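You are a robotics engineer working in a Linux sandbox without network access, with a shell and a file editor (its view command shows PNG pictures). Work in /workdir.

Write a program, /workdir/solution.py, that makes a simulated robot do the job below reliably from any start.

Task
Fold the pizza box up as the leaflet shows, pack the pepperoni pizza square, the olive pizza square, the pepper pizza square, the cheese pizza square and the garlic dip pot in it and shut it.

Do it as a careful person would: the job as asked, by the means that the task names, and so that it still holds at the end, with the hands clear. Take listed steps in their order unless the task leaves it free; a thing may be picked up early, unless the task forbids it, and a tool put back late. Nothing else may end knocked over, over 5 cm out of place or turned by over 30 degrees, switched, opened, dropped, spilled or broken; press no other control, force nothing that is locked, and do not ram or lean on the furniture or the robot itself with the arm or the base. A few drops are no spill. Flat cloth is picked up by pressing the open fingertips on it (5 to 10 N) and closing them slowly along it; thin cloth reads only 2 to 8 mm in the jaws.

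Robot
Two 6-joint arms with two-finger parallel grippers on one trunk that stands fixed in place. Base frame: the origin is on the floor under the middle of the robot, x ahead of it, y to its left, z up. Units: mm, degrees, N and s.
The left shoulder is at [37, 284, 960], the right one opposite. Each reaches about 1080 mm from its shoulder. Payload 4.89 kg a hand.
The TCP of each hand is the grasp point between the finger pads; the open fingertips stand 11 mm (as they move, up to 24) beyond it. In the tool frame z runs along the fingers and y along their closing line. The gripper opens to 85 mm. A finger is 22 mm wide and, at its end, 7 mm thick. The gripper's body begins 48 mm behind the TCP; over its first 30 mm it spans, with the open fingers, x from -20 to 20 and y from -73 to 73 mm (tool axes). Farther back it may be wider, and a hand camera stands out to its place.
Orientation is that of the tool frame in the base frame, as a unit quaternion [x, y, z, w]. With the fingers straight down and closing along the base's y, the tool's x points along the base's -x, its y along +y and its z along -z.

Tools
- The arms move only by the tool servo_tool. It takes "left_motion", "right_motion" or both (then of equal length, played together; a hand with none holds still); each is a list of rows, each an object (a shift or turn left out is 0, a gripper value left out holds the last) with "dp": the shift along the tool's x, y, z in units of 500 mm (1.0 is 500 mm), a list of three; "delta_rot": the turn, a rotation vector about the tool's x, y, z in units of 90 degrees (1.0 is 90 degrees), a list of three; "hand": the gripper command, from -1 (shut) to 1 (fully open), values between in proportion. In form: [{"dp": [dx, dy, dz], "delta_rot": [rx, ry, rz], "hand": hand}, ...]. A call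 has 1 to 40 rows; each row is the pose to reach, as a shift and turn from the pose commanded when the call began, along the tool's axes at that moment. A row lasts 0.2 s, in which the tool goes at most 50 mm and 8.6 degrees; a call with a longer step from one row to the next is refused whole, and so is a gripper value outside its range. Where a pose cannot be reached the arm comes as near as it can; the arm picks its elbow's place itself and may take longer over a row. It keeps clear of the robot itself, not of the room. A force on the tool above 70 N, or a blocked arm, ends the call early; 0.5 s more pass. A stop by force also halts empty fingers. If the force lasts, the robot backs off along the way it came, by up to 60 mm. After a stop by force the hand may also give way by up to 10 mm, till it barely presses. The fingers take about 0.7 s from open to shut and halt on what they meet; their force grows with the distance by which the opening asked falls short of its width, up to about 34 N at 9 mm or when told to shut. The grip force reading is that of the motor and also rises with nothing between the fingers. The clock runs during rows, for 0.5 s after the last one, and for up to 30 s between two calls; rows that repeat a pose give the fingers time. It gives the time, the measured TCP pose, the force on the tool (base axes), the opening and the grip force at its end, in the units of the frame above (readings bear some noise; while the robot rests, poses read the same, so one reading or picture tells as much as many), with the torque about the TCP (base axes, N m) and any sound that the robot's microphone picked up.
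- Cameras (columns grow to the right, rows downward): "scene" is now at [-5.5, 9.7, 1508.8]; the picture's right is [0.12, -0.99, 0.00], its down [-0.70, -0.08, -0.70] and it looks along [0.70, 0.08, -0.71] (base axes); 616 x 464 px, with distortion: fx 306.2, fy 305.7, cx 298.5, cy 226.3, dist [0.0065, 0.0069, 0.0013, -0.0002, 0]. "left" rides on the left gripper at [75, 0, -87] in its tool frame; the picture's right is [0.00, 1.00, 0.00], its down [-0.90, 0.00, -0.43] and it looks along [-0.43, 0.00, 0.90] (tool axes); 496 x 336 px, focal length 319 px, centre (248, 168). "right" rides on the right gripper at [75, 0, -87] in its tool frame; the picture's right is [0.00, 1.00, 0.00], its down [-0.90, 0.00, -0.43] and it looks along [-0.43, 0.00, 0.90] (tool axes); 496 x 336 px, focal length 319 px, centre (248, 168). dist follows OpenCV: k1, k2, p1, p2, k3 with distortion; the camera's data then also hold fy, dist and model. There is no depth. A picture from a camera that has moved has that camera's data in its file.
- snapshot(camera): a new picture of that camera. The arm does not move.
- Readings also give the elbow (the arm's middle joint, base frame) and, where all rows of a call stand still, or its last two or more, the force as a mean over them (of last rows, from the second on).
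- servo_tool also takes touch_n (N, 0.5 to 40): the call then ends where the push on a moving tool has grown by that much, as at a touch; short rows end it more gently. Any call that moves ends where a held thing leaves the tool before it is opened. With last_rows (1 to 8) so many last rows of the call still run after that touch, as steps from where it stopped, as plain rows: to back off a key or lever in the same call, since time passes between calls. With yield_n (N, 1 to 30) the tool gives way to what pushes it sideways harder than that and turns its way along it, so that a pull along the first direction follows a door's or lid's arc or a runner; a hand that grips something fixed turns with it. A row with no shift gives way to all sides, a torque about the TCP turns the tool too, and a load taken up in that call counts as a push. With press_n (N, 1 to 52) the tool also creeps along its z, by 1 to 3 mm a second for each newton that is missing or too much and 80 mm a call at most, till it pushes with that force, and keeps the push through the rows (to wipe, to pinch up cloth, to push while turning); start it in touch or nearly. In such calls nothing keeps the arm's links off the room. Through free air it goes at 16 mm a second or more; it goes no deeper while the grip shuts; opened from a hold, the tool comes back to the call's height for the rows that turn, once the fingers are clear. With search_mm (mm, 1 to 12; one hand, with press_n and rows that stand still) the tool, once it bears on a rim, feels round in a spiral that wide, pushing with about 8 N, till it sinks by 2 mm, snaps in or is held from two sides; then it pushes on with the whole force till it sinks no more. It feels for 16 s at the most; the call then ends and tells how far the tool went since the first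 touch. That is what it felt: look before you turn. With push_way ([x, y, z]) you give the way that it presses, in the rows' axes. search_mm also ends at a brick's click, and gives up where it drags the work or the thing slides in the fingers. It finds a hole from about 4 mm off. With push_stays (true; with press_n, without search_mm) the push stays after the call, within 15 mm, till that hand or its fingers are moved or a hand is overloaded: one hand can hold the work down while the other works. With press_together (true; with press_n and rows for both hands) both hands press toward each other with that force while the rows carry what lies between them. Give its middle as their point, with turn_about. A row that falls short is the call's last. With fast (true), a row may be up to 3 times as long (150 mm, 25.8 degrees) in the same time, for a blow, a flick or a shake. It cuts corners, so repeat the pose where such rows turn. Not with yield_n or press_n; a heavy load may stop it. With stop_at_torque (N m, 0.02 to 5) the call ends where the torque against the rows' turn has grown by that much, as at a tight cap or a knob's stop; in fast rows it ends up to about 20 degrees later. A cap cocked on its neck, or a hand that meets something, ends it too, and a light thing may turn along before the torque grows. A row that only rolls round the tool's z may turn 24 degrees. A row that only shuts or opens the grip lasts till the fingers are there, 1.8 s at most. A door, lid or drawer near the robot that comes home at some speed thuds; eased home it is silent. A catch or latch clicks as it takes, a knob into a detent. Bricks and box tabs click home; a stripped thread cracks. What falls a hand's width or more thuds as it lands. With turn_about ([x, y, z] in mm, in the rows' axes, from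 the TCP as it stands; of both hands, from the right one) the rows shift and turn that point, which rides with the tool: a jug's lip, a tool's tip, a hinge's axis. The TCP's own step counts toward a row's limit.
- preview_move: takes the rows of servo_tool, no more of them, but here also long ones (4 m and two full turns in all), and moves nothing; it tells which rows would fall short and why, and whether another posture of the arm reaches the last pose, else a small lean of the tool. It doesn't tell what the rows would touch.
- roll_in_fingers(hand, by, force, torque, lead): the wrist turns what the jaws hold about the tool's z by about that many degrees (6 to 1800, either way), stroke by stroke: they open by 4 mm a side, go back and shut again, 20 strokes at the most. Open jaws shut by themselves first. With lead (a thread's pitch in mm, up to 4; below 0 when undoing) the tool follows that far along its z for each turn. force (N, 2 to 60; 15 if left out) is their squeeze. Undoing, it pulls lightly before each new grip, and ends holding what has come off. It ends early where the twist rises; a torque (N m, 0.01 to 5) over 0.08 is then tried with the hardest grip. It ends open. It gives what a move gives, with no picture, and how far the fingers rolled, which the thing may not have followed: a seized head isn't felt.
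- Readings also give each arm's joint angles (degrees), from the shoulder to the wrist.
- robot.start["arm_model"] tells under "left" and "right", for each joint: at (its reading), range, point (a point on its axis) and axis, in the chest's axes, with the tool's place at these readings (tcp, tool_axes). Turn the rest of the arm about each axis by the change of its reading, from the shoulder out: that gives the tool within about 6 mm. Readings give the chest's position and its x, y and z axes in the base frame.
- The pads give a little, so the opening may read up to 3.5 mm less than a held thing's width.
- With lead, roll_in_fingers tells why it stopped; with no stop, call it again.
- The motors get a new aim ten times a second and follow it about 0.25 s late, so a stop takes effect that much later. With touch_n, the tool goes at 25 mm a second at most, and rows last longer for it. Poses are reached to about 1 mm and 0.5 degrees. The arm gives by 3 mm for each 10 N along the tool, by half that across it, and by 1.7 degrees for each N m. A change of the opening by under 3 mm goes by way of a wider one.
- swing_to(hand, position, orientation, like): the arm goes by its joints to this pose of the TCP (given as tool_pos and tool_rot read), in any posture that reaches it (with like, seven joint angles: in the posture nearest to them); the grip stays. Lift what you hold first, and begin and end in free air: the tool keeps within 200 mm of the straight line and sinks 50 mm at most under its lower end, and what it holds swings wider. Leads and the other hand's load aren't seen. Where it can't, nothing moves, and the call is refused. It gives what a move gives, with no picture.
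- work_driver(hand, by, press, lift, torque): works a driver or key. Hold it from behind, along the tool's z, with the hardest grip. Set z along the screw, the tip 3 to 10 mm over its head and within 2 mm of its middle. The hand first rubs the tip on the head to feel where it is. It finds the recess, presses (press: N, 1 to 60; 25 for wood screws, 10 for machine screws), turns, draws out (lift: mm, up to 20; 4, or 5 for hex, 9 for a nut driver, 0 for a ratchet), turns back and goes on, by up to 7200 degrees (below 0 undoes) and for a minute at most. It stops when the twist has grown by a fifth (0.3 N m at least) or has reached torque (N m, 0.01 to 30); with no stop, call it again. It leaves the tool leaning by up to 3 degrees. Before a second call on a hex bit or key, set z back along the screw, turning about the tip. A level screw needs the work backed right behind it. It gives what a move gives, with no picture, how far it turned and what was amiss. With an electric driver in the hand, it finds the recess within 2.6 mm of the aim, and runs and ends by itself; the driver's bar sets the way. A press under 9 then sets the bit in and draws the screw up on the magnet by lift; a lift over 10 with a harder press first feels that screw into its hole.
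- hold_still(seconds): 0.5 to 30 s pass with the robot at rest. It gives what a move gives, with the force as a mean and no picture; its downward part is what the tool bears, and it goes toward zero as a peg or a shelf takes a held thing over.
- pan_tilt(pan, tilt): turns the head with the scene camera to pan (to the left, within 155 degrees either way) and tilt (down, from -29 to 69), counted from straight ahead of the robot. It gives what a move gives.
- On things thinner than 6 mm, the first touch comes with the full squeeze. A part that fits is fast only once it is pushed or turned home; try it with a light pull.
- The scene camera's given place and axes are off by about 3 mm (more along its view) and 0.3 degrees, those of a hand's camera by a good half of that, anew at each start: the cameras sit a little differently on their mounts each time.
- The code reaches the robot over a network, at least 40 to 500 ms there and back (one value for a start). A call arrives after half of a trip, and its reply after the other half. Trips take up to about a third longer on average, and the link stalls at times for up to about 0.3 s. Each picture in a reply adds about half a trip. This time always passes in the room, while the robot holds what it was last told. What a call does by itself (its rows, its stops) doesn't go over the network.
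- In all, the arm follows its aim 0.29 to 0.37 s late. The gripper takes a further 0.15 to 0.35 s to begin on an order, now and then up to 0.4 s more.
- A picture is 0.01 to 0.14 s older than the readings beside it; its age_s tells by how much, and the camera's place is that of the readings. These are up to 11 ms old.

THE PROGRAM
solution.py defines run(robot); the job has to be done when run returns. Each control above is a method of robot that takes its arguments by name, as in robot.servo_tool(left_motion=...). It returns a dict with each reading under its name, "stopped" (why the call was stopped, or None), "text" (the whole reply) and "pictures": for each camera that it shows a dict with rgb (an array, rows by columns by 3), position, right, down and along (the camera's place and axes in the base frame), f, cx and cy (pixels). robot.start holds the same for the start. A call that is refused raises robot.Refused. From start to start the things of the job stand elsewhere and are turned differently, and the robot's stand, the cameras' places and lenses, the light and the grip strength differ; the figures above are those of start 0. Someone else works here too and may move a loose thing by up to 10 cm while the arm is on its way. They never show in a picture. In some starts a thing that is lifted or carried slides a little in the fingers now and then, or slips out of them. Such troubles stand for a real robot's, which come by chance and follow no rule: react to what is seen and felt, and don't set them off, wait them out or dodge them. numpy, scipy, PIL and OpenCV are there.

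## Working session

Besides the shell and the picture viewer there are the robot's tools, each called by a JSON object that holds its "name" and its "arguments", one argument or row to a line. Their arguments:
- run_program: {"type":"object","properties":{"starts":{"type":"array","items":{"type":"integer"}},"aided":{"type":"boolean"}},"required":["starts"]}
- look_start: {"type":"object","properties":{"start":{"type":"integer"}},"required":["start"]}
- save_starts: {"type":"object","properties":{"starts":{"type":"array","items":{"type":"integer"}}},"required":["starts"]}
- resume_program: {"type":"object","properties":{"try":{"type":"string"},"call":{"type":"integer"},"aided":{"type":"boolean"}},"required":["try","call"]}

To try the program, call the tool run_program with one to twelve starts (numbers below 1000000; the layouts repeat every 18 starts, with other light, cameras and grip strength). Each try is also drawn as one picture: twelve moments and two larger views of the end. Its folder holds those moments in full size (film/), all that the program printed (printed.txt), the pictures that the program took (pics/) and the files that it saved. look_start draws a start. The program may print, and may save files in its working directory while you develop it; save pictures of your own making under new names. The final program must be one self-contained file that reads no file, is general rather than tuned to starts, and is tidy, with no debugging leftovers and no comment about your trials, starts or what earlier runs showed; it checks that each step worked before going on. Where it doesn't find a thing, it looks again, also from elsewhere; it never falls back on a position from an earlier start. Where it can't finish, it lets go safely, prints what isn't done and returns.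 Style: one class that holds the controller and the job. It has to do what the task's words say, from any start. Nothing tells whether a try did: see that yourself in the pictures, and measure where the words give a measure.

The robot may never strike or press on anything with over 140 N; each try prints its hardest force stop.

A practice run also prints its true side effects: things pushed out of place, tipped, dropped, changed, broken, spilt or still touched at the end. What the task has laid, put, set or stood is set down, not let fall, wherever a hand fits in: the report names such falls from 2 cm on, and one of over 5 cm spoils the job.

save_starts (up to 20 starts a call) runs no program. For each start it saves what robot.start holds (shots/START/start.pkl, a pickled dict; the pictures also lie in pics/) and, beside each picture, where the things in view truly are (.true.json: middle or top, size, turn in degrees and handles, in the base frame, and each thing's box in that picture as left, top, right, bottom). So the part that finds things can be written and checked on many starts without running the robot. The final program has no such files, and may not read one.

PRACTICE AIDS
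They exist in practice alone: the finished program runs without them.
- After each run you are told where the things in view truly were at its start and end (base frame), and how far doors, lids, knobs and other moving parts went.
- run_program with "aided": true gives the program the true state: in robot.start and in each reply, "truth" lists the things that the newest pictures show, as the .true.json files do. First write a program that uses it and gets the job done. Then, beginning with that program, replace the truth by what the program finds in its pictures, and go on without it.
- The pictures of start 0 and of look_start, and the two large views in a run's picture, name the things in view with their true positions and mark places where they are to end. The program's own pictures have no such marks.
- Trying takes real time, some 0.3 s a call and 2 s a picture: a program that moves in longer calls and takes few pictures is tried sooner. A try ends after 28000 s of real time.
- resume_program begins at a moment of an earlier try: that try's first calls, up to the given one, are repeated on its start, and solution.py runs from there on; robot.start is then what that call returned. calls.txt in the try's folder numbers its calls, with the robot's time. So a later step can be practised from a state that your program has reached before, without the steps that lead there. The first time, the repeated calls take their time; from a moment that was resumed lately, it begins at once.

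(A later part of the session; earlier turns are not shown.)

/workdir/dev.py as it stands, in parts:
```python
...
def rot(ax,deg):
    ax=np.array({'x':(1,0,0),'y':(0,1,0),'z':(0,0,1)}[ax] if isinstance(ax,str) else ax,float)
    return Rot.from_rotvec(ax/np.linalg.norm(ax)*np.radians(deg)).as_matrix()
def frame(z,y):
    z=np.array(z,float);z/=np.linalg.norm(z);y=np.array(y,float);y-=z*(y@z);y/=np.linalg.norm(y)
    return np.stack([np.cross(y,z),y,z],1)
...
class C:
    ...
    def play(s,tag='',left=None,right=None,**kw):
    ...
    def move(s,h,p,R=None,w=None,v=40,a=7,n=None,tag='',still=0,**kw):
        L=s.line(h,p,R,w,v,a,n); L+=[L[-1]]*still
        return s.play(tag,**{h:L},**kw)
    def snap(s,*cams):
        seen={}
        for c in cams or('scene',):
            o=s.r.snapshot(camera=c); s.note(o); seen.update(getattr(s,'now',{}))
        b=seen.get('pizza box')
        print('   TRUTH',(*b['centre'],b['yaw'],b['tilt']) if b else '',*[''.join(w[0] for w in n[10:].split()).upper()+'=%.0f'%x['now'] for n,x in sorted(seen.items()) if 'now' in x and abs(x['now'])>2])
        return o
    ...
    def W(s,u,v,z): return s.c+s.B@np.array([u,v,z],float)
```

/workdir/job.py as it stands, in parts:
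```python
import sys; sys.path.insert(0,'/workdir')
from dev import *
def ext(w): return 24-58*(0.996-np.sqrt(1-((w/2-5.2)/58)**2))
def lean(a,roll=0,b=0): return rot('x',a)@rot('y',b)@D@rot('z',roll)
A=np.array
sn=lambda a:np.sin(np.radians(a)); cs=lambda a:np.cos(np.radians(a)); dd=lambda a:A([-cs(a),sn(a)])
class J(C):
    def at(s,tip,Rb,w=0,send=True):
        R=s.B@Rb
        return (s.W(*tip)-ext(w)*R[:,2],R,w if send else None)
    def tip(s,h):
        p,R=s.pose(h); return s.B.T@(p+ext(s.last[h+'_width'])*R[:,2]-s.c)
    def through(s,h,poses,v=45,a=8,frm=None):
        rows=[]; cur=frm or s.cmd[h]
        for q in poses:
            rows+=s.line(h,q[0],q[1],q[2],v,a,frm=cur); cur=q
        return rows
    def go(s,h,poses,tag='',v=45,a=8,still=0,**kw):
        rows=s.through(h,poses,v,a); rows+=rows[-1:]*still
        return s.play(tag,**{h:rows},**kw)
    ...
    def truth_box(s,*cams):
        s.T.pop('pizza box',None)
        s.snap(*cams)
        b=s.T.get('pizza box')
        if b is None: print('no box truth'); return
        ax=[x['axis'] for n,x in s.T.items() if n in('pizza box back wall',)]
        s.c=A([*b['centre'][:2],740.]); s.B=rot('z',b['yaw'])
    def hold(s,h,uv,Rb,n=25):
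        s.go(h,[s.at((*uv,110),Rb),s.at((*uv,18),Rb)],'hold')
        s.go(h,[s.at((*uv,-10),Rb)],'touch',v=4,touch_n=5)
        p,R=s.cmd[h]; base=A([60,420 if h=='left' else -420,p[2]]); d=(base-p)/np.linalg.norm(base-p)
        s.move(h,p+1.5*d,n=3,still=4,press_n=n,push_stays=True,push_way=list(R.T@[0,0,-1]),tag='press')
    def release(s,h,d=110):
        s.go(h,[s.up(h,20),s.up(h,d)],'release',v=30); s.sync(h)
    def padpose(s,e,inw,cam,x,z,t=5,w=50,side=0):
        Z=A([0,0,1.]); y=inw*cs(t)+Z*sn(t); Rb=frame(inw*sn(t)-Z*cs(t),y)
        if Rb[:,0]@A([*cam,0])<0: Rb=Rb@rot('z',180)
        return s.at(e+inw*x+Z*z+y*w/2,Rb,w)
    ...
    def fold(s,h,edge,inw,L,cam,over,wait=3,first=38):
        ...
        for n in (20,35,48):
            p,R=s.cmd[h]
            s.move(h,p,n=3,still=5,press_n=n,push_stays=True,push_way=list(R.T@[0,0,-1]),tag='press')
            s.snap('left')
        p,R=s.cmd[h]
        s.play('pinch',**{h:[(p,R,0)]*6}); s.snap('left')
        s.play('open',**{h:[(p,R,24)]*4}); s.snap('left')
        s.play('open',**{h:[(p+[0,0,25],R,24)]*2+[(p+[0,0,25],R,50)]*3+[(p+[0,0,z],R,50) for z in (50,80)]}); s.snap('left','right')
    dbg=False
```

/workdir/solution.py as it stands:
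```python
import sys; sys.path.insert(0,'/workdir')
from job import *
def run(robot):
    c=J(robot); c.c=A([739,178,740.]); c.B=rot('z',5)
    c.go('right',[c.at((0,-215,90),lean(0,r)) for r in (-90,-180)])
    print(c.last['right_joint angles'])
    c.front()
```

View /workdir/v/a.png

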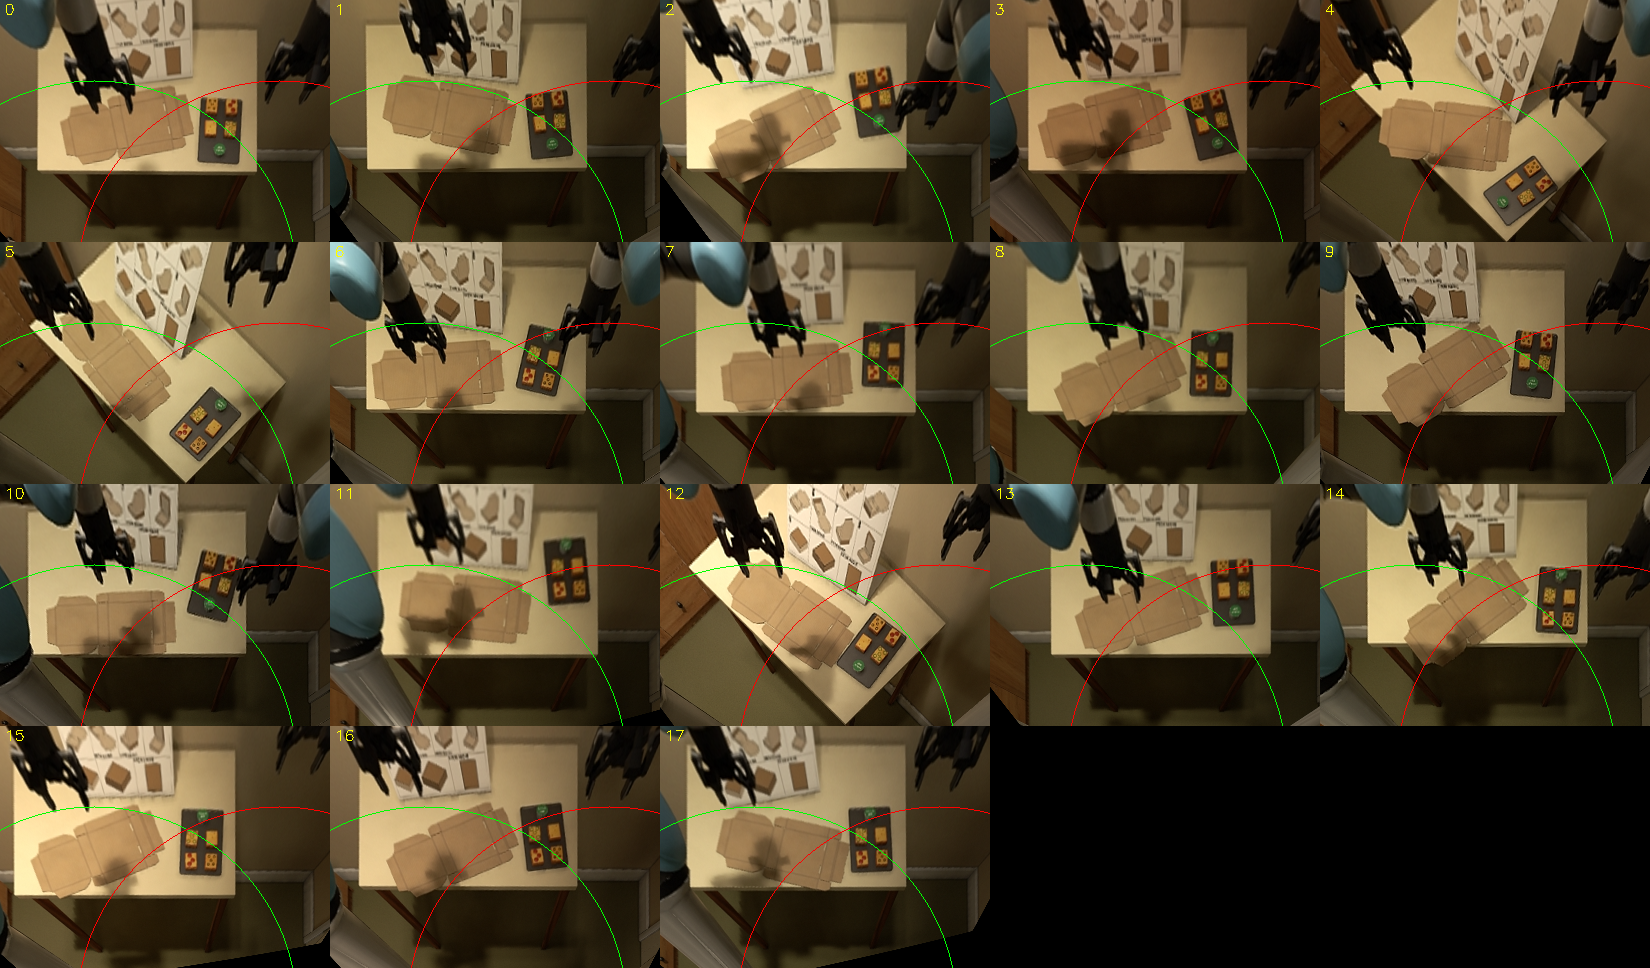

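```bash
cd /workdir
python3 - <<'E'
s=open('job.py').read()
j=s.index('    dbg=False')
new='''    def back(s,h='left'):
        off=s.fold(h,(0,381.5),(0,-1),39,(-1,0),0,0,55)
        s.snap('right','scene')
        H=A([-101.5+off+1,1.5]); e=A([0,0,0.]); inw=A([0,-1,0.])
        E=lambda bw,li,fl,r=39:H+48*dd(bw)+193*dd(bw+li)+r*dd(bw+li+fl)
        hook=lambda T,fl,ov:s.padpose(e,inw,(-1,0),*(E(.55*T,.45*T,fl)+[-1,-ov]))
        rows=s.through(h,[hook(0,0,-4),hook(0,25,14)],v=10)
        rows+=[hook(T,fl,ov) for T,fl,ov in((0,34,14),(0,42,14),(1,48,14),(3,50,14),(6,50,14),(10,50,14),(15,48,15),(21,45,16),(28,42,17),(35,39,18),(42,36,19),(49,34,20),(55,33,21))]
        s.play('hook',**{h:rows}); s.snap('right','scene')
        def grip(bw,li,fl,w):
            x,z=E(bw,li,fl,19); return s.at((0,-x,z),lean(bw+li+fl-90),w)
        rows=[]
        for w in (36,22,8,0,0,0):
            p,R,_=grip(30,25,33,w); rows.append((p+s.B@inw*w/2,R,w))
        s.play('grasp',**{h:rows})
        rows=[grip(bw,np.interp(bw,[30,90],[25,28]),np.interp(bw,[30,90],[33,-3]),0) for bw in np.linspace(30,91,13)[1:]]
        s.play('swing',**{h:rows+rows[-1:]*10}); s.snap('right','scene')
        rows=[grip(bw,np.interp(bw,[50,90],[14,28]),0,0) for bw in np.linspace(91,50,9)[1:]]
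        rows+=[grip(50,14,0,w) for w in (30,60,80)]
        rows+=[(rows[-1][0]-40*rows[-1][1][:,2],rows[-1][1],80)]
        s.play('rest',**{h:rows}); s.snap('right','scene','left')
    def lidframe(s,bw,lam):
        s.L=rot('x',lam); s.Lo=A([0,101.5+48*cs(bw),1.5+48*sn(bw)])
    def lid(s,tip,Rl,w): return s.at(s.Lo+s.L@A(tip,float),s.L@Rl,w)
    def wing(s,su,h='left',turn=130,tilt=18,shut=6):
        base=frame((-su*sn(tilt),-cs(tilt),0),(0,0,-1)); C=A([su*92,0,0.])
        def G(th,w,up=0):
            Q=rot('y',-su*th); return s.lid(C+Q@(A([su*21,153,0])-up*base[:,2]),Q@base,w)
        s.go(h,[G(0,80,110),G(0,80)],'to wing')
        s.play('grasp',**{h:[G(0,w) for w in(50,20,0,0,0,0)]})
        rows=[G(t,0) for t in np.linspace(0,turn,18)[1:]]
        s.play('turn',**{h:rows+rows[-1:]*5}); s.snap('right','scene')
        rows=[G(t,0) for t in np.linspace(turn,70,9)[1:]]+[G(70,30)]*3+[G(70,30,u) for u in (30,70,110)]
        s.play('let go',**{h:rows}); s.snap('right','scene')
        def N(rho,w,up=0,back=0):
            Q=base@rot('z',su*rho); y=-Q[:,1]
            return s.lid(A([su*68,152,-1.5-11*sn(rho)-back])+y*w/2-up*base[:,2],Q,w)
        s.go(h,[N(0,80,110,38),N(0,80,0,38),N(0,80),N(44,80)],'straddle')
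        rows=[N(r,w) for r,w in((44,66),(43,57),(37,54),(30,50),(23,46),(16,42),(9,37),(3,31),(0,24),(0,16),(0,10))]
        s.play('pinch',**{h:rows+[N(0,shut)]*12}); s.snap('right','scene')
        rows=[N(0,w) for w in(20,40,60,80,80)]+s.through(h,[N(0,80,0,30),N(0,80,110,30)],frm=N(0,80))
        s.play('let go',**{h:rows}); s.snap('right','scene')
    def flap(s,h='left',turn=115):
        base=frame((0,-1,0),(0,0,-1))
        def G(th,w,up=0):
            Q=rot('x',th); return s.lid(A([0,193,0])+Q@A([0,17+up,0]),Q@base,w)
        s.go(h,[G(0,80,70),G(0,80)],'to flap')
        s.play('grasp',**{h:[G(0,w) for w in(50,20,0,0,0,0)]})
        rows=[G(t,0) for t in np.linspace(0,turn,16)[1:]]
        s.play('turn',**{h:rows+rows[-1:]*5}); s.snap('right','scene')
        rows=[G(t,0) for t in np.linspace(turn,60,8)[1:]]+[G(60,50)]*3+[G(60,50,u) for u in (30,70)]
        s.play('let go',**{h:rows}); s.snap('right','scene')
'''
open('job.py','w').write(s[:j]+new+s[j:])
open('solution.py','w').write('''import sys; sys.path.insert(0,'/workdir')
from job import *
def run(robot):
    c=J(robot); c.c=A([741,179,740.]); c.B=rot('z',6); c.v=False
    c.release('left',110)
    c.go('left',[c.at((0,380,110),lean(0),50)])
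    c.hold('right',(-15,20),lean(30,180,-22))
    c.truth_box('scene','left'); c.v=True
    c.back()
    bw=c.T['pizza box back wall']['now']; li=c.T['pizza box lid']['now']
    c.lidframe(bw+2,bw+li+4)
    c.wing(1)
''')
E
```

```text
(no output)
```

{"name": "resume_program", "arguments": {
  "try": "028_start7",
  "call": 93,
  "aided": true
}}

```text
start 7: the program ran to its end; ended at 304 s after 42 calls; force stops 0; side effects: pizza box is still touched; picture: runs/029_start7/film.png
truly, at the start (base frame, mm): pizza box middle [740.0, 178.0, 741.0], turned 5.0 degrees; pepperoni pizza square middle [740.0, -124.0, 754.0], turned -89.0 degrees; pizza box inside top [739.0, 180.0, 743.0], turned 5.0 degrees; olive pizza square middle [738.0, -212.0, 754.0], turned -94.0 degrees; pepper pizza square middle [840.0, -127.0, 754.0], turned -96.0 degrees; cheese pizza square middle [837.0, -215.0, 754.0], turned -90.0 degrees; garlic dip pot middle [936.0, -174.0, 754.0], turned -92.0 degrees; pizza box left side middle [619.0, 168.0, 741.0], turned to 0.0 degrees (shut 90.0, open 0.0); pizza box left back ear middle [609.0, 293.0, 741.0], turned to 0.0 degrees (shut 90.0, open 0.0); pizza box left front ear middle [630.0, 41.0, 741.0], turned to -0.0 degrees (shut 90.0, open 0.0); pizza box back wall middle [729.0, 303.0, 741.0], turned to -0.0 degrees (shut 90.0, open 0.0); pizza box front wall middle [750.0, 53.0, 741.0], turned to -0.0 degrees (shut 90.0, open 0.0); pizza box wall top middle [752.0, 25.0, 741.0], turned to 0.0 degrees (shut 90.0, open 0.0); pizza box left lid wing middle [608.0, 417.0, 741.0], turned to 0.0 degrees (shut 90.0, open 0.0); pizza box inner wall middle [755.0, -1.0, 741.0], turned to 0.0 degrees (shut 90.0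, open 0.0); pizza box lid middle [719.0, 423.0, 741.0], turned to 0.0 degrees (shut 90.0, open 0.0)
truly, at the end (base frame, mm): pizza box middle [740.0, 179.0, 741.0], turned 7.0 degrees; pepperoni pizza square middle [740.0, -124.0, 754.0], turned -89.0 degrees; pizza box inside top [740.0, 181.0, 743.0], turned 7.0 degrees; olive pizza square middle [738.0, -212.0, 754.0], turned -94.0 degrees; pepper pizza square middle [840.0, -127.0, 754.0], turned -96.0 degrees; cheese pizza square middle [837.0, -215.0, 754.0], turned -90.0 degrees; garlic dip pot middle [936.0, -174.0, 754.0], turned -92.0 degrees; pizza box left side middle [644.0, 167.0, 766.0], turned to 88.8 degrees (shut 90.0, open 0.0); pizza box left back ear middle [659.0, 268.0, 766.0], turned to 89.9 degrees (shut 90.0, open 0.0); pizza box inner wall middle [751.0, 85.0, 767.0], turned to 96.5 degrees (shut 90.0, open 0.0); pizza box wall top middle [752.0, 81.0, 790.0], turned to 82.6 degrees (shut 90.0, open 0.0); pizza box back wall middle [725.0, 301.0, 753.0], turned to 30.0 degrees (shut 90.0, open 0.0); pizza box right side middle [836.0, 190.0, 766.0], turned to 88.8 degrees (shut 90.0, open 0.0); pizza box lid flap middle [707.0, 455.0, 930.0], turned to -2.0 degrees (shut 90.0, open 0.0); pizza box right back ear middle [798.0, 284.0, 766.0], turned to 91.3 degrees (shut 90.0, open 0.0); pizza box right lid wing middle [823.0, 388.0, 850.0], turned to 34.0 degrees (shut 90.0, open 0.0)
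truly, parts that move: pizza box left side turns from 90 (shut) to 0 (open) degrees: 0 at the start, 0 to 88.9 on the way, 88.8 at the end; pizza box left back ear turns from 90 (shut) to 0 (open) degrees: 0 at the start, 0 to 90 on the way, 89.9 at the end; pizza box left front ear turns from 90 (shut) to 0 (open) degrees: -0 at the start, -0 to 92.9 on the way, 89.6 at the end; pizza box back wall turns from 90 (shut) to 0 (open) degrees: -0 at the start, -0 to 74.7 on the way, 30 at the end; pizza box front wall turns from 90 (shut) to 0 (open) degrees: -0 at the start, -0.1 to 90.7 on the way, 89.4 at the end; pizza box wall top turns from 90 (shut) to 0 (open) degrees: 0 at the start, 0 to 84.2 on the way, 82.6 at the end; pizza box left lid wing turns from 90 (shut) to 0 (open) degrees: 0 at the start, 0 to 0 on the way, 0 at the end; pizza box inner wall turns from 90 (shut) to 0 (open) degrees: 0 at the start, 0 to 120.7 on the way, 96.5 at the end
.6 11.   0.2] w52 oF[-1.3 -2.3 25.9] 
242 lift l at[  1.1 340.8  52.4] e[0.2 2.3 1.5] F[0.3 8.6 5.2] w52 oF[-0.9 -4.3 24.9] 
   off 0.8 f 9.2
244 off l at[ -1.2 371.1  46.1] e[-2.2 -2.1 -0.8] F[ 0.1 -0.4 -0.1] w51 oF[-1.6 -5.1 24.9] 
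   TRUTH (741.0, 176.0, 741.0, 6.0, 0) LBE=90 LS=89 LF=20 RBE=91 RS=89
250 hook l at[  3.8 229.7 224.3] e[ 3.8 -1.5 -0.3] F[-1.   0.1 -0.5] w51 oF[ 0.  -3.4 25.6] 
   TRUTH (741.0, 176.0, 741.0, 6.0, 0) BW=13 LBE=90 LS=89 L=44 LF=28 RBE=91 RS=89
253 grasp l at[ -1.4 254.6 226. ] e[-1.4  1.2 -0.6] F[ 3.1 -0.5 -0.1] w3 oF[-1.6 -3.8 24.8] 
259 swing l at[ -1.8 -13.2 258. ] e[-1.8  0.4  1.1] F[6.2 1.6 1.4] w3 oF[-1.4 -2.2 25.1] 
   TRUTH (740.0, 177.0, 741.0, 6.0, 0) BW=75 LBE=90 LS=89 L=47 LF=-4 RBE=91 RS=89
264 rest l at[ -0.6 247.8 278.6] e[-0.6  1.3  2.5] F[0.3 0.5 0.2] w80 oF[ 1.8 -0.8 23.4] 
   TRUTH (741.0, 178.0, 741.0, 6.0, 0) BW=30 IW=96 LBE=90 LS=89 L=21 LF=6 RBE=91 RS=89 WT=83
269 to wing l at[140.2 295.1 246.8] e[23.3 59.3 83.8] F[-1.  -0.1 -0.3] w80 oF[-0.5 -1.8 24.4]  left hand out of reach, approached as far as the arm can: row 4 (row 4: joint 3 at its end (1 is at the shoulder); short by 12.0 mm and 1.0 degrees)
272 grasp l at[121.8 239.3 174.1] e[ 1.4 -2.6  2.2] F[ 0.8 -1.1 -0.5] w3 oF[-0.8  0.5 24.7] 
278 turn l at[ 73.1 224.  183.7] e[-0.6 -0.  -0.5] F[-1.1 -1.2 -1.6] w3 oF[-0.   0.8 24.8] 
   TRUTH (741.0, 178.0, 741.0, 6.0, 0) BW=30 IW=96 LBE=90 LS=89 L=25 LF=-13 RLW=129 RS=89 WT=83
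283 let go l at[107.  253.9 291.9] e[-6.3  1.   1.2] F[ 0.1 -0.   0. ] w30 oF[ 0.4  1.4 23.8] 
   TRUTH (741.0, 178.0, 741.0, 6.0, 0) BW=31 IW=96 LBE=90 LS=89 LF=-3 RBE=91 RLW=70 RS=89 WT=83
290 straddle l at[ 53.4 222.4 178.1] e[ 8.  -1.5 -2.3] F[4.6 1.2 0.9] w81 oF[-3.2  1.3 24.3] 
295 pinch l at[ 81.9 239.4 169.9] e[ 6.4 -0.9 -2.2] F[-1.8 -1.  -0.3] w8 oF[-3.9  1.6 24.8] stopped in row 19 (left hand): the held thing left the tool; the commanded pose is now the measured one
296 pinch+ l at[ 76.  241.2 171.5] e[ 0.6  1.  -0.6] F[-0.5 -0.   0.2] w20 oF[-3.3  1.9 24.5] stopped in row 3 (left hand): the held thing left the tool; the commanded pose is now the measured one
298 pinch++ l at[ 75.8 240.8 172.2] e[0.3 0.6 0.1] F[0.3 0.5 0.9] w7 oF[-2.7  2.7 24.5] 
   TRUTH (740.0, 179.0, 741.0, 7.0, 0) BW=34 IW=96 LBE=90 LS=89 L=21 LF=-2 RLW=34 RS=89 WT=83
302 let go l at[103.1 285.9 254.6] e[-2.7 -1.7  1.5] F[ 0.2 -0.2  0.8] w80 oF[-2.7  1.1 24.7] 
   TRUTH (740.0, 179.0, 741.0, 7.0, 0) BW=30 IW=96 LBE=90 LS=89 RBE=91 RLW=34 RS=89 WT=83
```

```bash
cd /workdir && python3 - <<'E'
s=open('job.py').read()
s=s.replace("Q=base@rot('z',su*rho)","Q=base@rot('z',-su*rho)")
i=s.index("        rows=[grip(bw,np.interp(bw,[30,90],[25,28])"); j=s.index("        rows+=[grip(50,14,0,w)")
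s=s[:i]+'''        rows=[grip(bw,np.interp(bw,[30,90],[25,15]),np.interp(bw,[30,90],[33,0]),0) for bw in np.linspace(30,90,13)[1:]]
        s.play('swing',**{h:rows})
        p,R=s.cmd[h]
        s.move(h,p,n=3,still=10,press_n=7,push_way=[0,0,-1],tag='pull'); s.snap('right','scene')
        rows=[grip(bw,10,0,0) for bw in np.linspace(91,48,9)[1:]]
'''+s[j:]
s=s.replace("grip(50,14,0,w)","grip(48,10,0,w)").replace("G(0,80,110)","G(0,80,80)").replace("(30,70,110)","(30,60,85)").replace("N(0,80,110,","N(0,80,85,")
s=s.replace("s.snap('right','scene')","s.snap('scene')")
open('job.py','w').write(s)
s=open('solution.py').read()
s=s.replace("c.wing(1)","c.wing(1); c.wing(-1); c.flap()")
open('solution.py','w').write(s)
E
```

```text
(no output)
```

{"name": "resume_program", "arguments": {
  "try": "028_start7",
  "call": 93,
  "aided": true
}}

```text
start 7: the program ran to its end; ended at 346 s after 51 calls; force stops 0; side effects: pizza box is still touched; picture: runs/030_start7/film.png
truly, at the start (base frame, mm): pizza box middle [740.0, 178.0, 741.0], turned 5.0 degrees; pepperoni pizza square middle [740.0, -124.0, 754.0], turned -89.0 degrees; pizza box inside top [739.0, 180.0, 743.0], turned 5.0 degrees; olive pizza square middle [738.0, -212.0, 754.0], turned -94.0 degrees; pepper pizza square middle [840.0, -127.0, 754.0], turned -96.0 degrees; cheese pizza square middle [837.0, -215.0, 754.0], turned -90.0 degrees; garlic dip pot middle [936.0, -174.0, 754.0], turned -92.0 degrees; pizza box left side middle [619.0, 168.0, 741.0], turned to 0.0 degrees (shut 90.0, open 0.0); pizza box left back ear middle [609.0, 293.0, 741.0], turned to 0.0 degrees (shut 90.0, open 0.0); pizza box left front ear middle [630.0, 41.0, 741.0], turned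 to -0.0 degrees (shut 90.0, open 0.0); pizza box back wall middle [729.0, 303.0, 741.0], turned to -0.0 degrees (shut 90.0, open 0.0); pizza box front wall middle [750.0, 53.0, 741.0], turned to -0.0 degrees (shut 90.0, open 0.0); pizza box wall top middle [752.0, 25.0, 741.0], turned to 0.0 degrees (shut 90.0, open 0.0); pizza box left lid wing middle [608.0, 417.0, 741.0], turned to 0.0 degrees (shut 90.0, open 0.0); pizza box inner wall middle [755.0, -1.0, 741.0], turned to 0.0 degrees (shut 90.0, open 0.0); pizza box lid middle [719.0, 423.0, 741.0], turned to 0.0 degrees (shut 90.0, open 0.0)
truly, at the end (base frame, mm): pizza box middle [741.0, 179.0, 741.0], turned 6.0 degrees; pepperoni pizza square middle [740.0, -124.0, 754.0], turned -89.0 degrees; pizza box inside top [740.0, 180.0, 743.0], turned 6.0 degrees; olive pizza square middle [738.0, -212.0, 754.0], turned -94.0 degrees; pepper pizza square middle [840.0, -127.0, 754.0], turned -96.0 degrees; cheese pizza square middle [837.0, -215.0, 754.0], turned -90.0 degrees; garlic dip pot middle [936.0, -174.0, 754.0], turned -92.0 degrees; pizza box left side middle [644.0, 168.0, 766.0], turned to 88.8 degrees (shut 90.0, open 0.0); pizza box left back ear middle [660.0, 269.0, 766.0], turned to 89.8 degrees (shut 90.0, open 0.0); pizza box lid flap middle [712.0, 436.0, 934.0], turned to 62.2 degrees (shut 90.0, open 0.0); pizza box inner wall middle [751.0, 85.0, 767.0], turned to 96.6 degrees (shut 90.0, open 0.0); pizza box wall top middle [752.0, 81.0, 790.0], turned to 82.5 degrees (shut 90.0, open 0.0); pizza box back wall middle [727.0, 300.0, 754.0], turned to 32.6 degrees (shut 90.0, open 0.0); pizza box right side middle [837.0, 190.0, 766.0], turned to 88.8 degrees (shut 90.0, open 0.0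); pizza box right back ear middle [799.0, 284.0, 766.0], turned to 91.2 degrees (shut 90.0, open 0.0); pizza box lid middle [718.0, 382.0, 841.0], turned to 17.5 degrees (shut 90.0, open 0.0)
truly, parts that move: pizza box left side turns from 90 (shut) to 0 (open) degrees: 0 at the start, 0 to 88.9 on the way, 88.8 at the end; pizza box left back ear turns from 90 (shut) to 0 (open) degrees: 0 at the start, 0 to 90 on the way, 89.8 at the end; pizza box left front ear turns from 90 (shut) to 0 (open) degrees: -0 at the start, -0 to -0 on the way, -0 at the end; pizza box back wall turns from 90 (shut) to 0 (open) degrees: -0 at the start, -0 to 84.1 on the way, 32.6 at the end; pizza box front wall turns from 90 (shut) to 0 (open) degrees: -0 at the start, -0 to 89.4 on the way, 89.4 at the end; pizza box wall top turns from 90 (shut) to 0 (open) degrees: 0 at the start, 0 to 82.7 on the way, 82.5 at the end; pizza box left lid wing turns from 90 (shut) to 0 (open) degrees: 0 at the start, -0.4 to 171.3 on the way, 97.8 at the end; pizza box inner wall turns from 90 (shut) to 0 (open) degrees: 0 at the start, 0 to 96.6 on the way, 96.6 at the end
 F[ 0.5  0.1 -0.2] w3 oF[-1.  -1.4 24.2] 
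278 turn l at[ 74.7 224.8 186.9] e[ 1.  -1.   2.5] F[-0.9 -1.5 -1.6] w3 oF[-0.8 -1.5 24. ] 
   TRUTH (742.0, 177.0, 741.0, 6.0, 0) BW=36 IW=96 LBE=90 LS=89 L=18 LF=-13 RLW=129 RS=89 WT=83
283 let go l at[109.6 249.  269.1] e[-1.   0.3  2.3] F[-0.6  0.3 -0.3] w30 oF[-0.8 -0.8 25.1] 
   TRUTH (741.0, 178.0, 741.0, 6.0, 0) BW=33 IW=96 LBE=90 LS=89 LF=-3 RBE=91 RLW=70 RS=89 WT=83
288 straddle l at[100.4 214.7 168. ] e[ 2.1 -0.9  1.4] F[1.2 0.2 0.6] w81 oF[-0.3  0.6 25.5] 
294 pinch l at[ 76.4 240.9 170.8] e[ 0.9 -0.8 -1.2] F[ 1.2 -2.4 -3.3] w7 oF[-3.   2.5 27.3] 
   TRUTH (741.0, 179.0, 741.0, 7.0, 0) BW=38 IW=96 LBE=90 LS=89 L=15 LF=3 RLW=172 RS=89 WT=83
298 let go l at[ 98.7 276.2 232.2] e[ 0.5 -0.7 -0.6] F[ 0.1 -0.2 -0.5] w80 oF[-2.5  1.8 24.7] 
   TRUTH (741.0, 179.0, 741.0, 7.0, 0) BW=32 IW=96 LBE=90 LS=89 LF=3 RBE=91 RLW=99 RS=89 WT=83
301 to wing l at[-116.4  238.2  164.2] e[0.5 1.  1.2] F[-0.4  0.5 -0.4] w80 oF[-0.4  1.6 25.4] 
304 grasp l at[-120.1  242.8  172.1] e[ 0.3 -0.7  0.4] F[0.2 0.6 1. ] w3 oF[-0.4  2.1 24.2] 
310 turn l at[-76.1 226.1 184. ] e[-2.3  0.3 -0.4] F[-5.1  3.3  1.6] w3 oF[ 1.5  1.  23.2] 
   TRUTH (742.0, 179.0, 741.0, 6.0, 0) BW=35 IW=96 LBE=90 LLW=129 LS=89 L=20 LF=-26 RS=89 WT=82
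315 let go l at[-111.1  247.3  267.7] e[-0.4 -1.5  0.9] F[ 0.6 -0.4 -0.1] w30 oF[ 2.6  0.7 23.1] 
   TRUTH (742.0, 178.0, 741.0, 6.0, 0) BW=33 IW=96 LBE=90 LLW=71 LS=89 LF=-4 RBE=91 RS=89 WT=82
320 straddle l at[-97.1 215.4 165.8] e[ 1.2 -0.2 -0.8] F[-0.5  0.5  0. ] w81 oF[ 1.6  0.7 25.2] 
326 pinch l at[-76.  241.5 172. ] e[-0.5 -0.3  0. ] F[-0.8 -0.7 -0.3] w8 oF[ 1.8  0.7 25.4] 
   TRUTH (742.0, 178.0, 741.0, 6.0, 0) BW=35 IW=97 LBE=90 LLW=171 LS=89 L=18 LF=3 RS=89 WT=82
329 let go l at[-97.1 275.3 232.3] e[ 1.1 -1.6 -0.5] F[-0.1  0.1 -0.5] w80 oF[ 3.3 -0.2 25.4] 
   TRUTH (741.0, 178.0, 741.0, 6.0, 0) BW=32 IW=97 LBE=90 LLW=98 LS=89 LF=3 RBE=91 RS=89 WT=82
332 to flap l at[  1.1 270.6 209.4] e[ 1.1 -0.2 -0.4] F[-0.7 -0.3  0.1] w80 oF[ 2.2  1.9 23.6] 
335 grasp l at[  0.6 278.7 219.1] e[0.6 1.2 0.1] F[-0.8  1.3  1.1] w3 oF[ 1.5  0.6 23.9] 
340 turn l at[ -2.1 212.5 192.8] e[-2.1 -0.7 -0.5] F[-1.8 -1.  -1.1] w3 oF[-0.3  2.5 24.7] 
   TRUTH (741.0, 179.0, 741.0, 7.0, 0) BW=34 IW=97 LBE=90 LLW=98 LS=89 L=21 LF=114 RLW=99 WT=82
345 let go l at[ -0.3 209.1 284.8] e[-0.3 -0.1  0.9] F[-1.  -0.1 -0.5] w50 oF[ 0.5  2.9 24.1] 
   TRUTH (741.0, 179.0, 741.0, 6.0, 0) BW=33 IW=97 LBE=90 LS=89 L=18 LF=62 RBE=91 RS=89 WT=82
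```

```bash
cd /workdir
tail -2 runs/030_start7/calls.txt; python3 - <<'E'
s=open('job.py').read()
j=s.index('    dbg=False')
new='''    def stretch(s,h,p,R):
        sg=1 if h=='left' else -1
        d=p-242.1*R[:,2]-A([60,420*sg,960]); ph=np.arctan2(d[1],d[0])+sg*np.arcsin(133.3/np.hypot(d[0],d[1]))
        l=A([-np.sin(ph),np.cos(ph),0]); a=np.cross(R[:,2],l); a/=np.linalg.norm(a)
        w=d-100*a; return np.linalg.norm(w-l*(w@l))
    def pack(s,name,uv,h='right'):
        t=s.T[name]; c=A(t['centre']); wd=50 if 'pot' in name else 66
        yaw=0 if wd==50 else (t['yaw']+180)%180-90
        for a in range(0,36,4):
            Rp=s.B@lean(a,-90); Rg=rot('z',yaw)@lean(a,-90); zt=8+11*sn(a)*.6
            pp=s.W(*uv,3+zt)-ext(wd)*Rp[:,2]; pg=A([*c[:2],744+zt])-ext(wd)*Rg[:,2]
            if max(s.stretch(h,pp+[0,0,70],Rp),s.stretch(h,pg+[0,0,70],Rg))<805: break
        print(name,a)
        U=A([0,0,1.])
        s.go(h,[(pg+75*U,Rg,82),(pg+20*U,Rg,82),(pg,Rg,82)],'reach')
        s.play('grip',**{h:[(pg,Rg,wd-5)]*5})
        s.go(h,[(pg+20*U,Rg,None),(pg+72*U,Rg,None),(pp+72*U,Rp,None),(pp+7*U,Rp,None)],'carry')
        s.go(h,[(pp-6*U,Rp,None)],'set',v=3,touch_n=2.5)
        p=s.cmd[h][0]
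        s.play('leave',**{h:[(p,Rp,wd+7)]*3+[(p+z*U,Rp,wd+7) for z in(15,45,72)]})
    def shut(s):
        l,r='left','right'; Rr=lean(25,-90)
        horn=lambda v,z:s.at((0,v-11*cs(25),z+11*sn(25)),Rr,0)
        s.go(r,[horn(-120,90),horn(-115,30),horn(-104,30)],'stop')
        def G(bw,li,be,w,sA,gap=0):
            H=A([-101.5,1.5])+48*dd(bw); a=H+sA*dd(bw+li)+(1.5+gap)*dd(bw+li-90); y=dd(180-be)
            a=a+np.maximum(0,6.5*y@dd(bw+li+90))*dd(bw+li-90)
            m=a-y*w/2; return s.at((0,-m[0],m[1]),lean(-be),w)
        q=G(33,18,60,0,50,35)
        s.go(l,[(s.cmd[l][0]+[0,0,10],s.cmd[l][1],0),s.at((0,330,290),lean(-30),0),s.at((0,350,150),lean(-60),0),q],'behind')
        K=A([(33,18,60,0,50,12),(40,24,58,0,50,0),(58,30,50,0,50,0),(76,35,40,10,50,0),(89,40,30,40,52,0),(91,50,24,58,58,0),(91,62,20,68,64,0),(91,73,18,72,67,0)],float)
        rows=[G(*[np.interp(t,range(len(K)),K[:,j]) for j in range(6)]) for t in np.arange(0,len(K)-.9,1/3)]
        s.play('swing',**{l:rows[:14]}); s.snap('scene')
        s.play('swing',**{l:rows[14:]}); s.snap('scene','right')
        s.go(r,[horn(-122,32),horn(-125,54),horn(-105,54)],'horn',v=20)
        s.go(r,[horn(-87,54)],'push',v=4); s.snap('scene','right')
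        s.play('down',left=[G(91,li,18,70,67) for li in np.linspace(75,86,8)],right=[horn(v,54) for v in(-87,-87,-87,-88,-89,-90,-92,-94)]); s.snap('scene','right')
        s.go(r,[horn(-102,56),horn(-110,95)],'away',v=20); s.snap('scene')
        s.go(r,[s.at((0,-70,100),Rr),s.at((0,-70,85),Rr)],'over')
        s.play('press',right=[s.at((0,-70,z),Rr) for z in np.linspace(80,46,10)],left=[G(91,li,18,70,67) for li in np.linspace(86,90,10)]); s.snap('scene')
        s.play('open',left=[G(91,90,18,80,67,g) for g in(0,0,10,30,60)]); s.snap('scene')
        s.release(r); s.snap('scene')
        s.r.hold_still(seconds=10); s.snap('scene','left','right')
'''
open('job.py','w').write(s[:j]+new+s[j:])
open('solution.py','w').write('''import sys; sys.path.insert(0,'/workdir')
from job import *
def run(robot):
    c=J(robot); c.c=A([741,179,740.]); c.B=rot('z',6.3); c.v=False
    c.release('right',90)
    c.go('right',[c.at((0,-150,130),lean(0,-90),82)])
    c.truth_box('scene','right'); c.v=True
    for n,uv in(('pepperoni pizza square',(42,56)),('olive pizza square',(-42,56)),('pepper pizza square',(42,-54)),('cheese pizza square',(-42,-54)),('garlic dip pot',(0,1))): c.pack(n,uv)
    c.truth_box('scene','right')
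    c.shut()
''')
E
```

```text
143 344.8 s servo_tool
144 345.2 s snapshot
```

{"name": "resume_program", "arguments": {
  "try": "030_start7",
  "call": 144,
  "aided": true
}}

```text
start 7: the program ran to its end; ended at 480 s after 59 calls; force stops 1, the hardest at 76 N; side effects: none; picture: runs/031_start7/film.png
truly, at the start (base frame, mm): pizza box middle [740.0, 178.0, 741.0], turned 5.0 degrees; pepperoni pizza square middle [740.0, -124.0, 754.0], turned -89.0 degrees; pizza box inside top [739.0, 180.0, 743.0], turned 5.0 degrees; olive pizza square middle [738.0, -212.0, 754.0], turned -94.0 degrees; pepper pizza square middle [840.0, -127.0, 754.0], turned -96.0 degrees; cheese pizza square middle [837.0, -215.0, 754.0], turned -90.0 degrees; garlic dip pot middle [936.0, -174.0, 754.0], turned -92.0 degrees; pizza box left side middle [619.0, 168.0, 741.0], turned to 0.0 degrees (shut 90.0, open 0.0); pizza box left back ear middle [609.0, 293.0, 741.0], turned to 0.0 degrees (shut 90.0, open 0.0); pizza box left front ear middle [630.0, 41.0, 741.0], turned to -0.0 degrees (shut 90.0, open 0.0); pizza box back wall middle [729.0, 303.0, 741.0], turned to -0.0 degrees (shut 90.0, open 0.0); pizza box front wall middle [750.0, 53.0, 741.0], turned to -0.0 degrees (shut 90.0, open 0.0); pizza box wall top middle [752.0, 25.0, 741.0], turned to 0.0 degrees (shut 90.0, open 0.0); pizza box left lid wing middle [608.0, 417.0, 741.0], turned to 0.0 degrees (shut 90.0, open 0.0); pizza box inner wall middle [755.0, -1.0, 741.0], turned to 0.0 degrees (shut 90.0, open 0.0); pizza box lid middle [719.0, 423.0, 741.0], turned to 0.0 degrees (shut 90.0, open 0.0)
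truly, at the end (base frame, mm): pizza box middle [744.0, 178.0, 741.0], turned 6.0 degrees; pizza box lid middle [743.0, 188.0, 808.0], turned to 82.3 degrees (shut 90.0, open 0.0); pizza box back wall middle [733.0, 280.0, 766.0], turned to 86.4 degrees (shut 90.0, open 0.0); pizza box left lid wing middle [655.0, 171.0, 791.0], turned to 97.5 degrees (shut 90.0, open 0.0); pizza box right lid wing middle [832.0, 190.0, 791.0], turned to 98.3 degrees (shut 90.0, open 0.0); pizza box left side middle [648.0, 168.0, 766.0], turned to 89.7 degrees (shut 90.0, open 0.0); pizza box right side middle [840.0, 188.0, 766.0], turned to 89.7 degrees (shut 90.0, open 0.0); pizza box lid flap middle [753.0, 89.0, 808.0], turned to 87.7 degrees (shut 90.0, open 0.0); pizza box wall top middle [754.0, 80.0, 789.0], turned to 93.6 degrees (shut 90.0, open 0.0); leaflet middle [1067.0, 223.0, 873.0], turned -87.0 degrees; baking tray middle [836.0, -171.0, 744.0], turned -92.0 degrees
truly, parts that move: pizza box left side turns from 90 (shut) to 0 (open) degrees: 0 at the start, 0 to 89.7 on the way, 89.7 at the end; pizza box left back ear turns from 90 (shut) to 0 (open) degrees: 0 at the start, 0 to 90.1 on the way, 89.3 at the end; pizza box left front ear turns from 90 (shut) to 0 (open) degrees: -0 at the start, -0 to -0 on the way, -0 at the end; pizza box back wall turns from 90 (shut) to 0 (open) degrees: -0 at the start, -0 to 90.5 on the way, 86.4 at the end; pizza box front wall turns from 90 (shut) to 0 (open) degrees: -0 at the start, -0 to 89.5 on the way, 89.4 at the end; pizza box wall top turns from 90 (shut) to 0 (open) degrees: 0 at the start, 0 to 93.6 on the way, 93.6 at the end; pizza box left lid wing turns from 90 (shut) to 0 (open) degrees: 0 at the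 start, -0.4 to 171.3 on the way, 97.5 at the end; pizza box inner wall turns from 90 (shut) to 0 (open) degrees: 0 at the start, 0 to 96.7 on the way, 85.6 at the end
9 WT=82
441 swing l at[ 0.3 74.6 74.1] e[ 0.3 -1.1  1.2] F[-0.5 -0.7  1.5] w73 oF[-0.9  0.5  1. ] 
   TRUTH (741.0, 176.0, 741.0, 6.0, 0) BW=90 FW=90 IW=97 LBE=90 LLW=98 LS=89 L=73 LF=62 RBE=91 RLW=99 RS=89 WT=82
444 horn r at[  -0.8 -126.3   82.2] e[-0.8 -1.2  1.8] F[-0.3 -1.3  0.7] w0 oF[-1.6  1.3  2.3] 
447 push r at[  -1.3 -108.3   80.4] e[-1.3 -1.1  0. ] F[-0.8 -2.5  0.1] w0 oF[-1.9  0.6  6.1] 
   TRUTH (741.0, 176.0, 741.0, 6.0, 0) BW=85 FW=89 IW=97 LBE=89 LLW=98 LS=89 L=75 LF=89 RBE=89 RLW=99 RS=89 WT=82
450 down l at[ 0.2 73.6 66.9] e[0.2 1.5 8. ] F[0.4 2.8 0.8] w71 stopped in row 7 (left hand): the held thing left the tool; the commanded pose is now the measured one
450 down r at[  -0.4 -110.7   81.2] e[-0.4  3.4  0.8] F[-1.9 -2.6  0.3] w0 stopped in row 7 (left hand): the held thing left the tool; the commanded pose is now the measured one
452 down+ l at[ 0.5 73.8 67.3] e[0.5 1.8 8.4] F[-5.   5.1 16.9] w73 
452 down+ r at[  -0.2 -113.7   80.4] e[-0.2  0.4  0. ] F[-0.3  0.   0.3] w0 
   TRUTH (741.0, 179.0, 741.0, 6.0, 0) BW=90 FW=89 IW=97 LBE=90 LLW=98 LS=89 L=78 LF=94 RBE=90 RS=89 WT=82
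455 away r at[   1.2 -128.4  120.8] e[ 1.2  1.7 -0.6] F[-0.2  0.1 -0.8] w0 oF[-3.1  4.3 15.8] 
   TRUTH (742.0, 179.0, 741.0, 6.0, 0) BW=90 FW=89 IW=97 LBE=90 LLW=98 LS=89 L=78 LF=93 RBE=90 RS=89 WT=82
457 over r at[ -0.9 -79.9 115. ] e[-0.9  0.2  8.3] F[-3.3 -0.2 13.4] w0 oF[-0.5  6.5 14.2] 
460 press l at[ 3.7 75.9 67.5] e[ 3.7  4.1 13.3] F[-1.1  2.   6. ] w72 stopped in row 10 (right hand): the force on the tool passed its limit at 76 N (the readings are from after the stop); the commanded pose is now the measured one
460 press r at[  1.1 -80.  113.9] e[ 1.1  0.2 46.2] F[-1.6 -1.3  7. ] w0 stopped in row 10 (right hand): the force on the tool passed its limit at 76 N (the readings are from after the stop); the commanded pose is now the measured one
   TRUTH (744.0, 178.0, 741.0, 6.0, 0) BW=86 FW=89 IW=86 LBE=89 LLW=98 LS=90 L=82 LF=88 RBE=89 RS=90 WT=94
463 open l at[ -2.4  73.  108.1] e[-2.4 -1.5 -1.4] F[ 1.  -0.7  0.1] w80 oF[-0.9 -1.1  7.9] 
   TRUTH (744.0, 178.0, 741.0, 6.0, 0) BW=86 FW=89 IW=86 LBE=89 LLW=98 LS=90 L=82 LF=88 RBE=89 RS=90 WT=94
466 release r at[  1.7 -82.5 218.9] e[ 0.3 -3.2 -3. ] F[-0.3  0.2 -0.2] w0 oF[-1.1  0.7  0.6] 
   TRUTH (744.0, 178.0, 741.0, 6.0, 0) BW=86 FW=89 IW=86 LBE=89 LLW=98 LS=90 L=82 LF=88 RBE=89 RS=90 WT=94
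   TRUTH (744.0, 178.0, 741.0, 6.0, 0) BW=86 FW=89 IW=86 LBE=89 LLW=98 LS=90 L=82 LF=88 RBE=89 RLW=98 RS=90 WT=94
```

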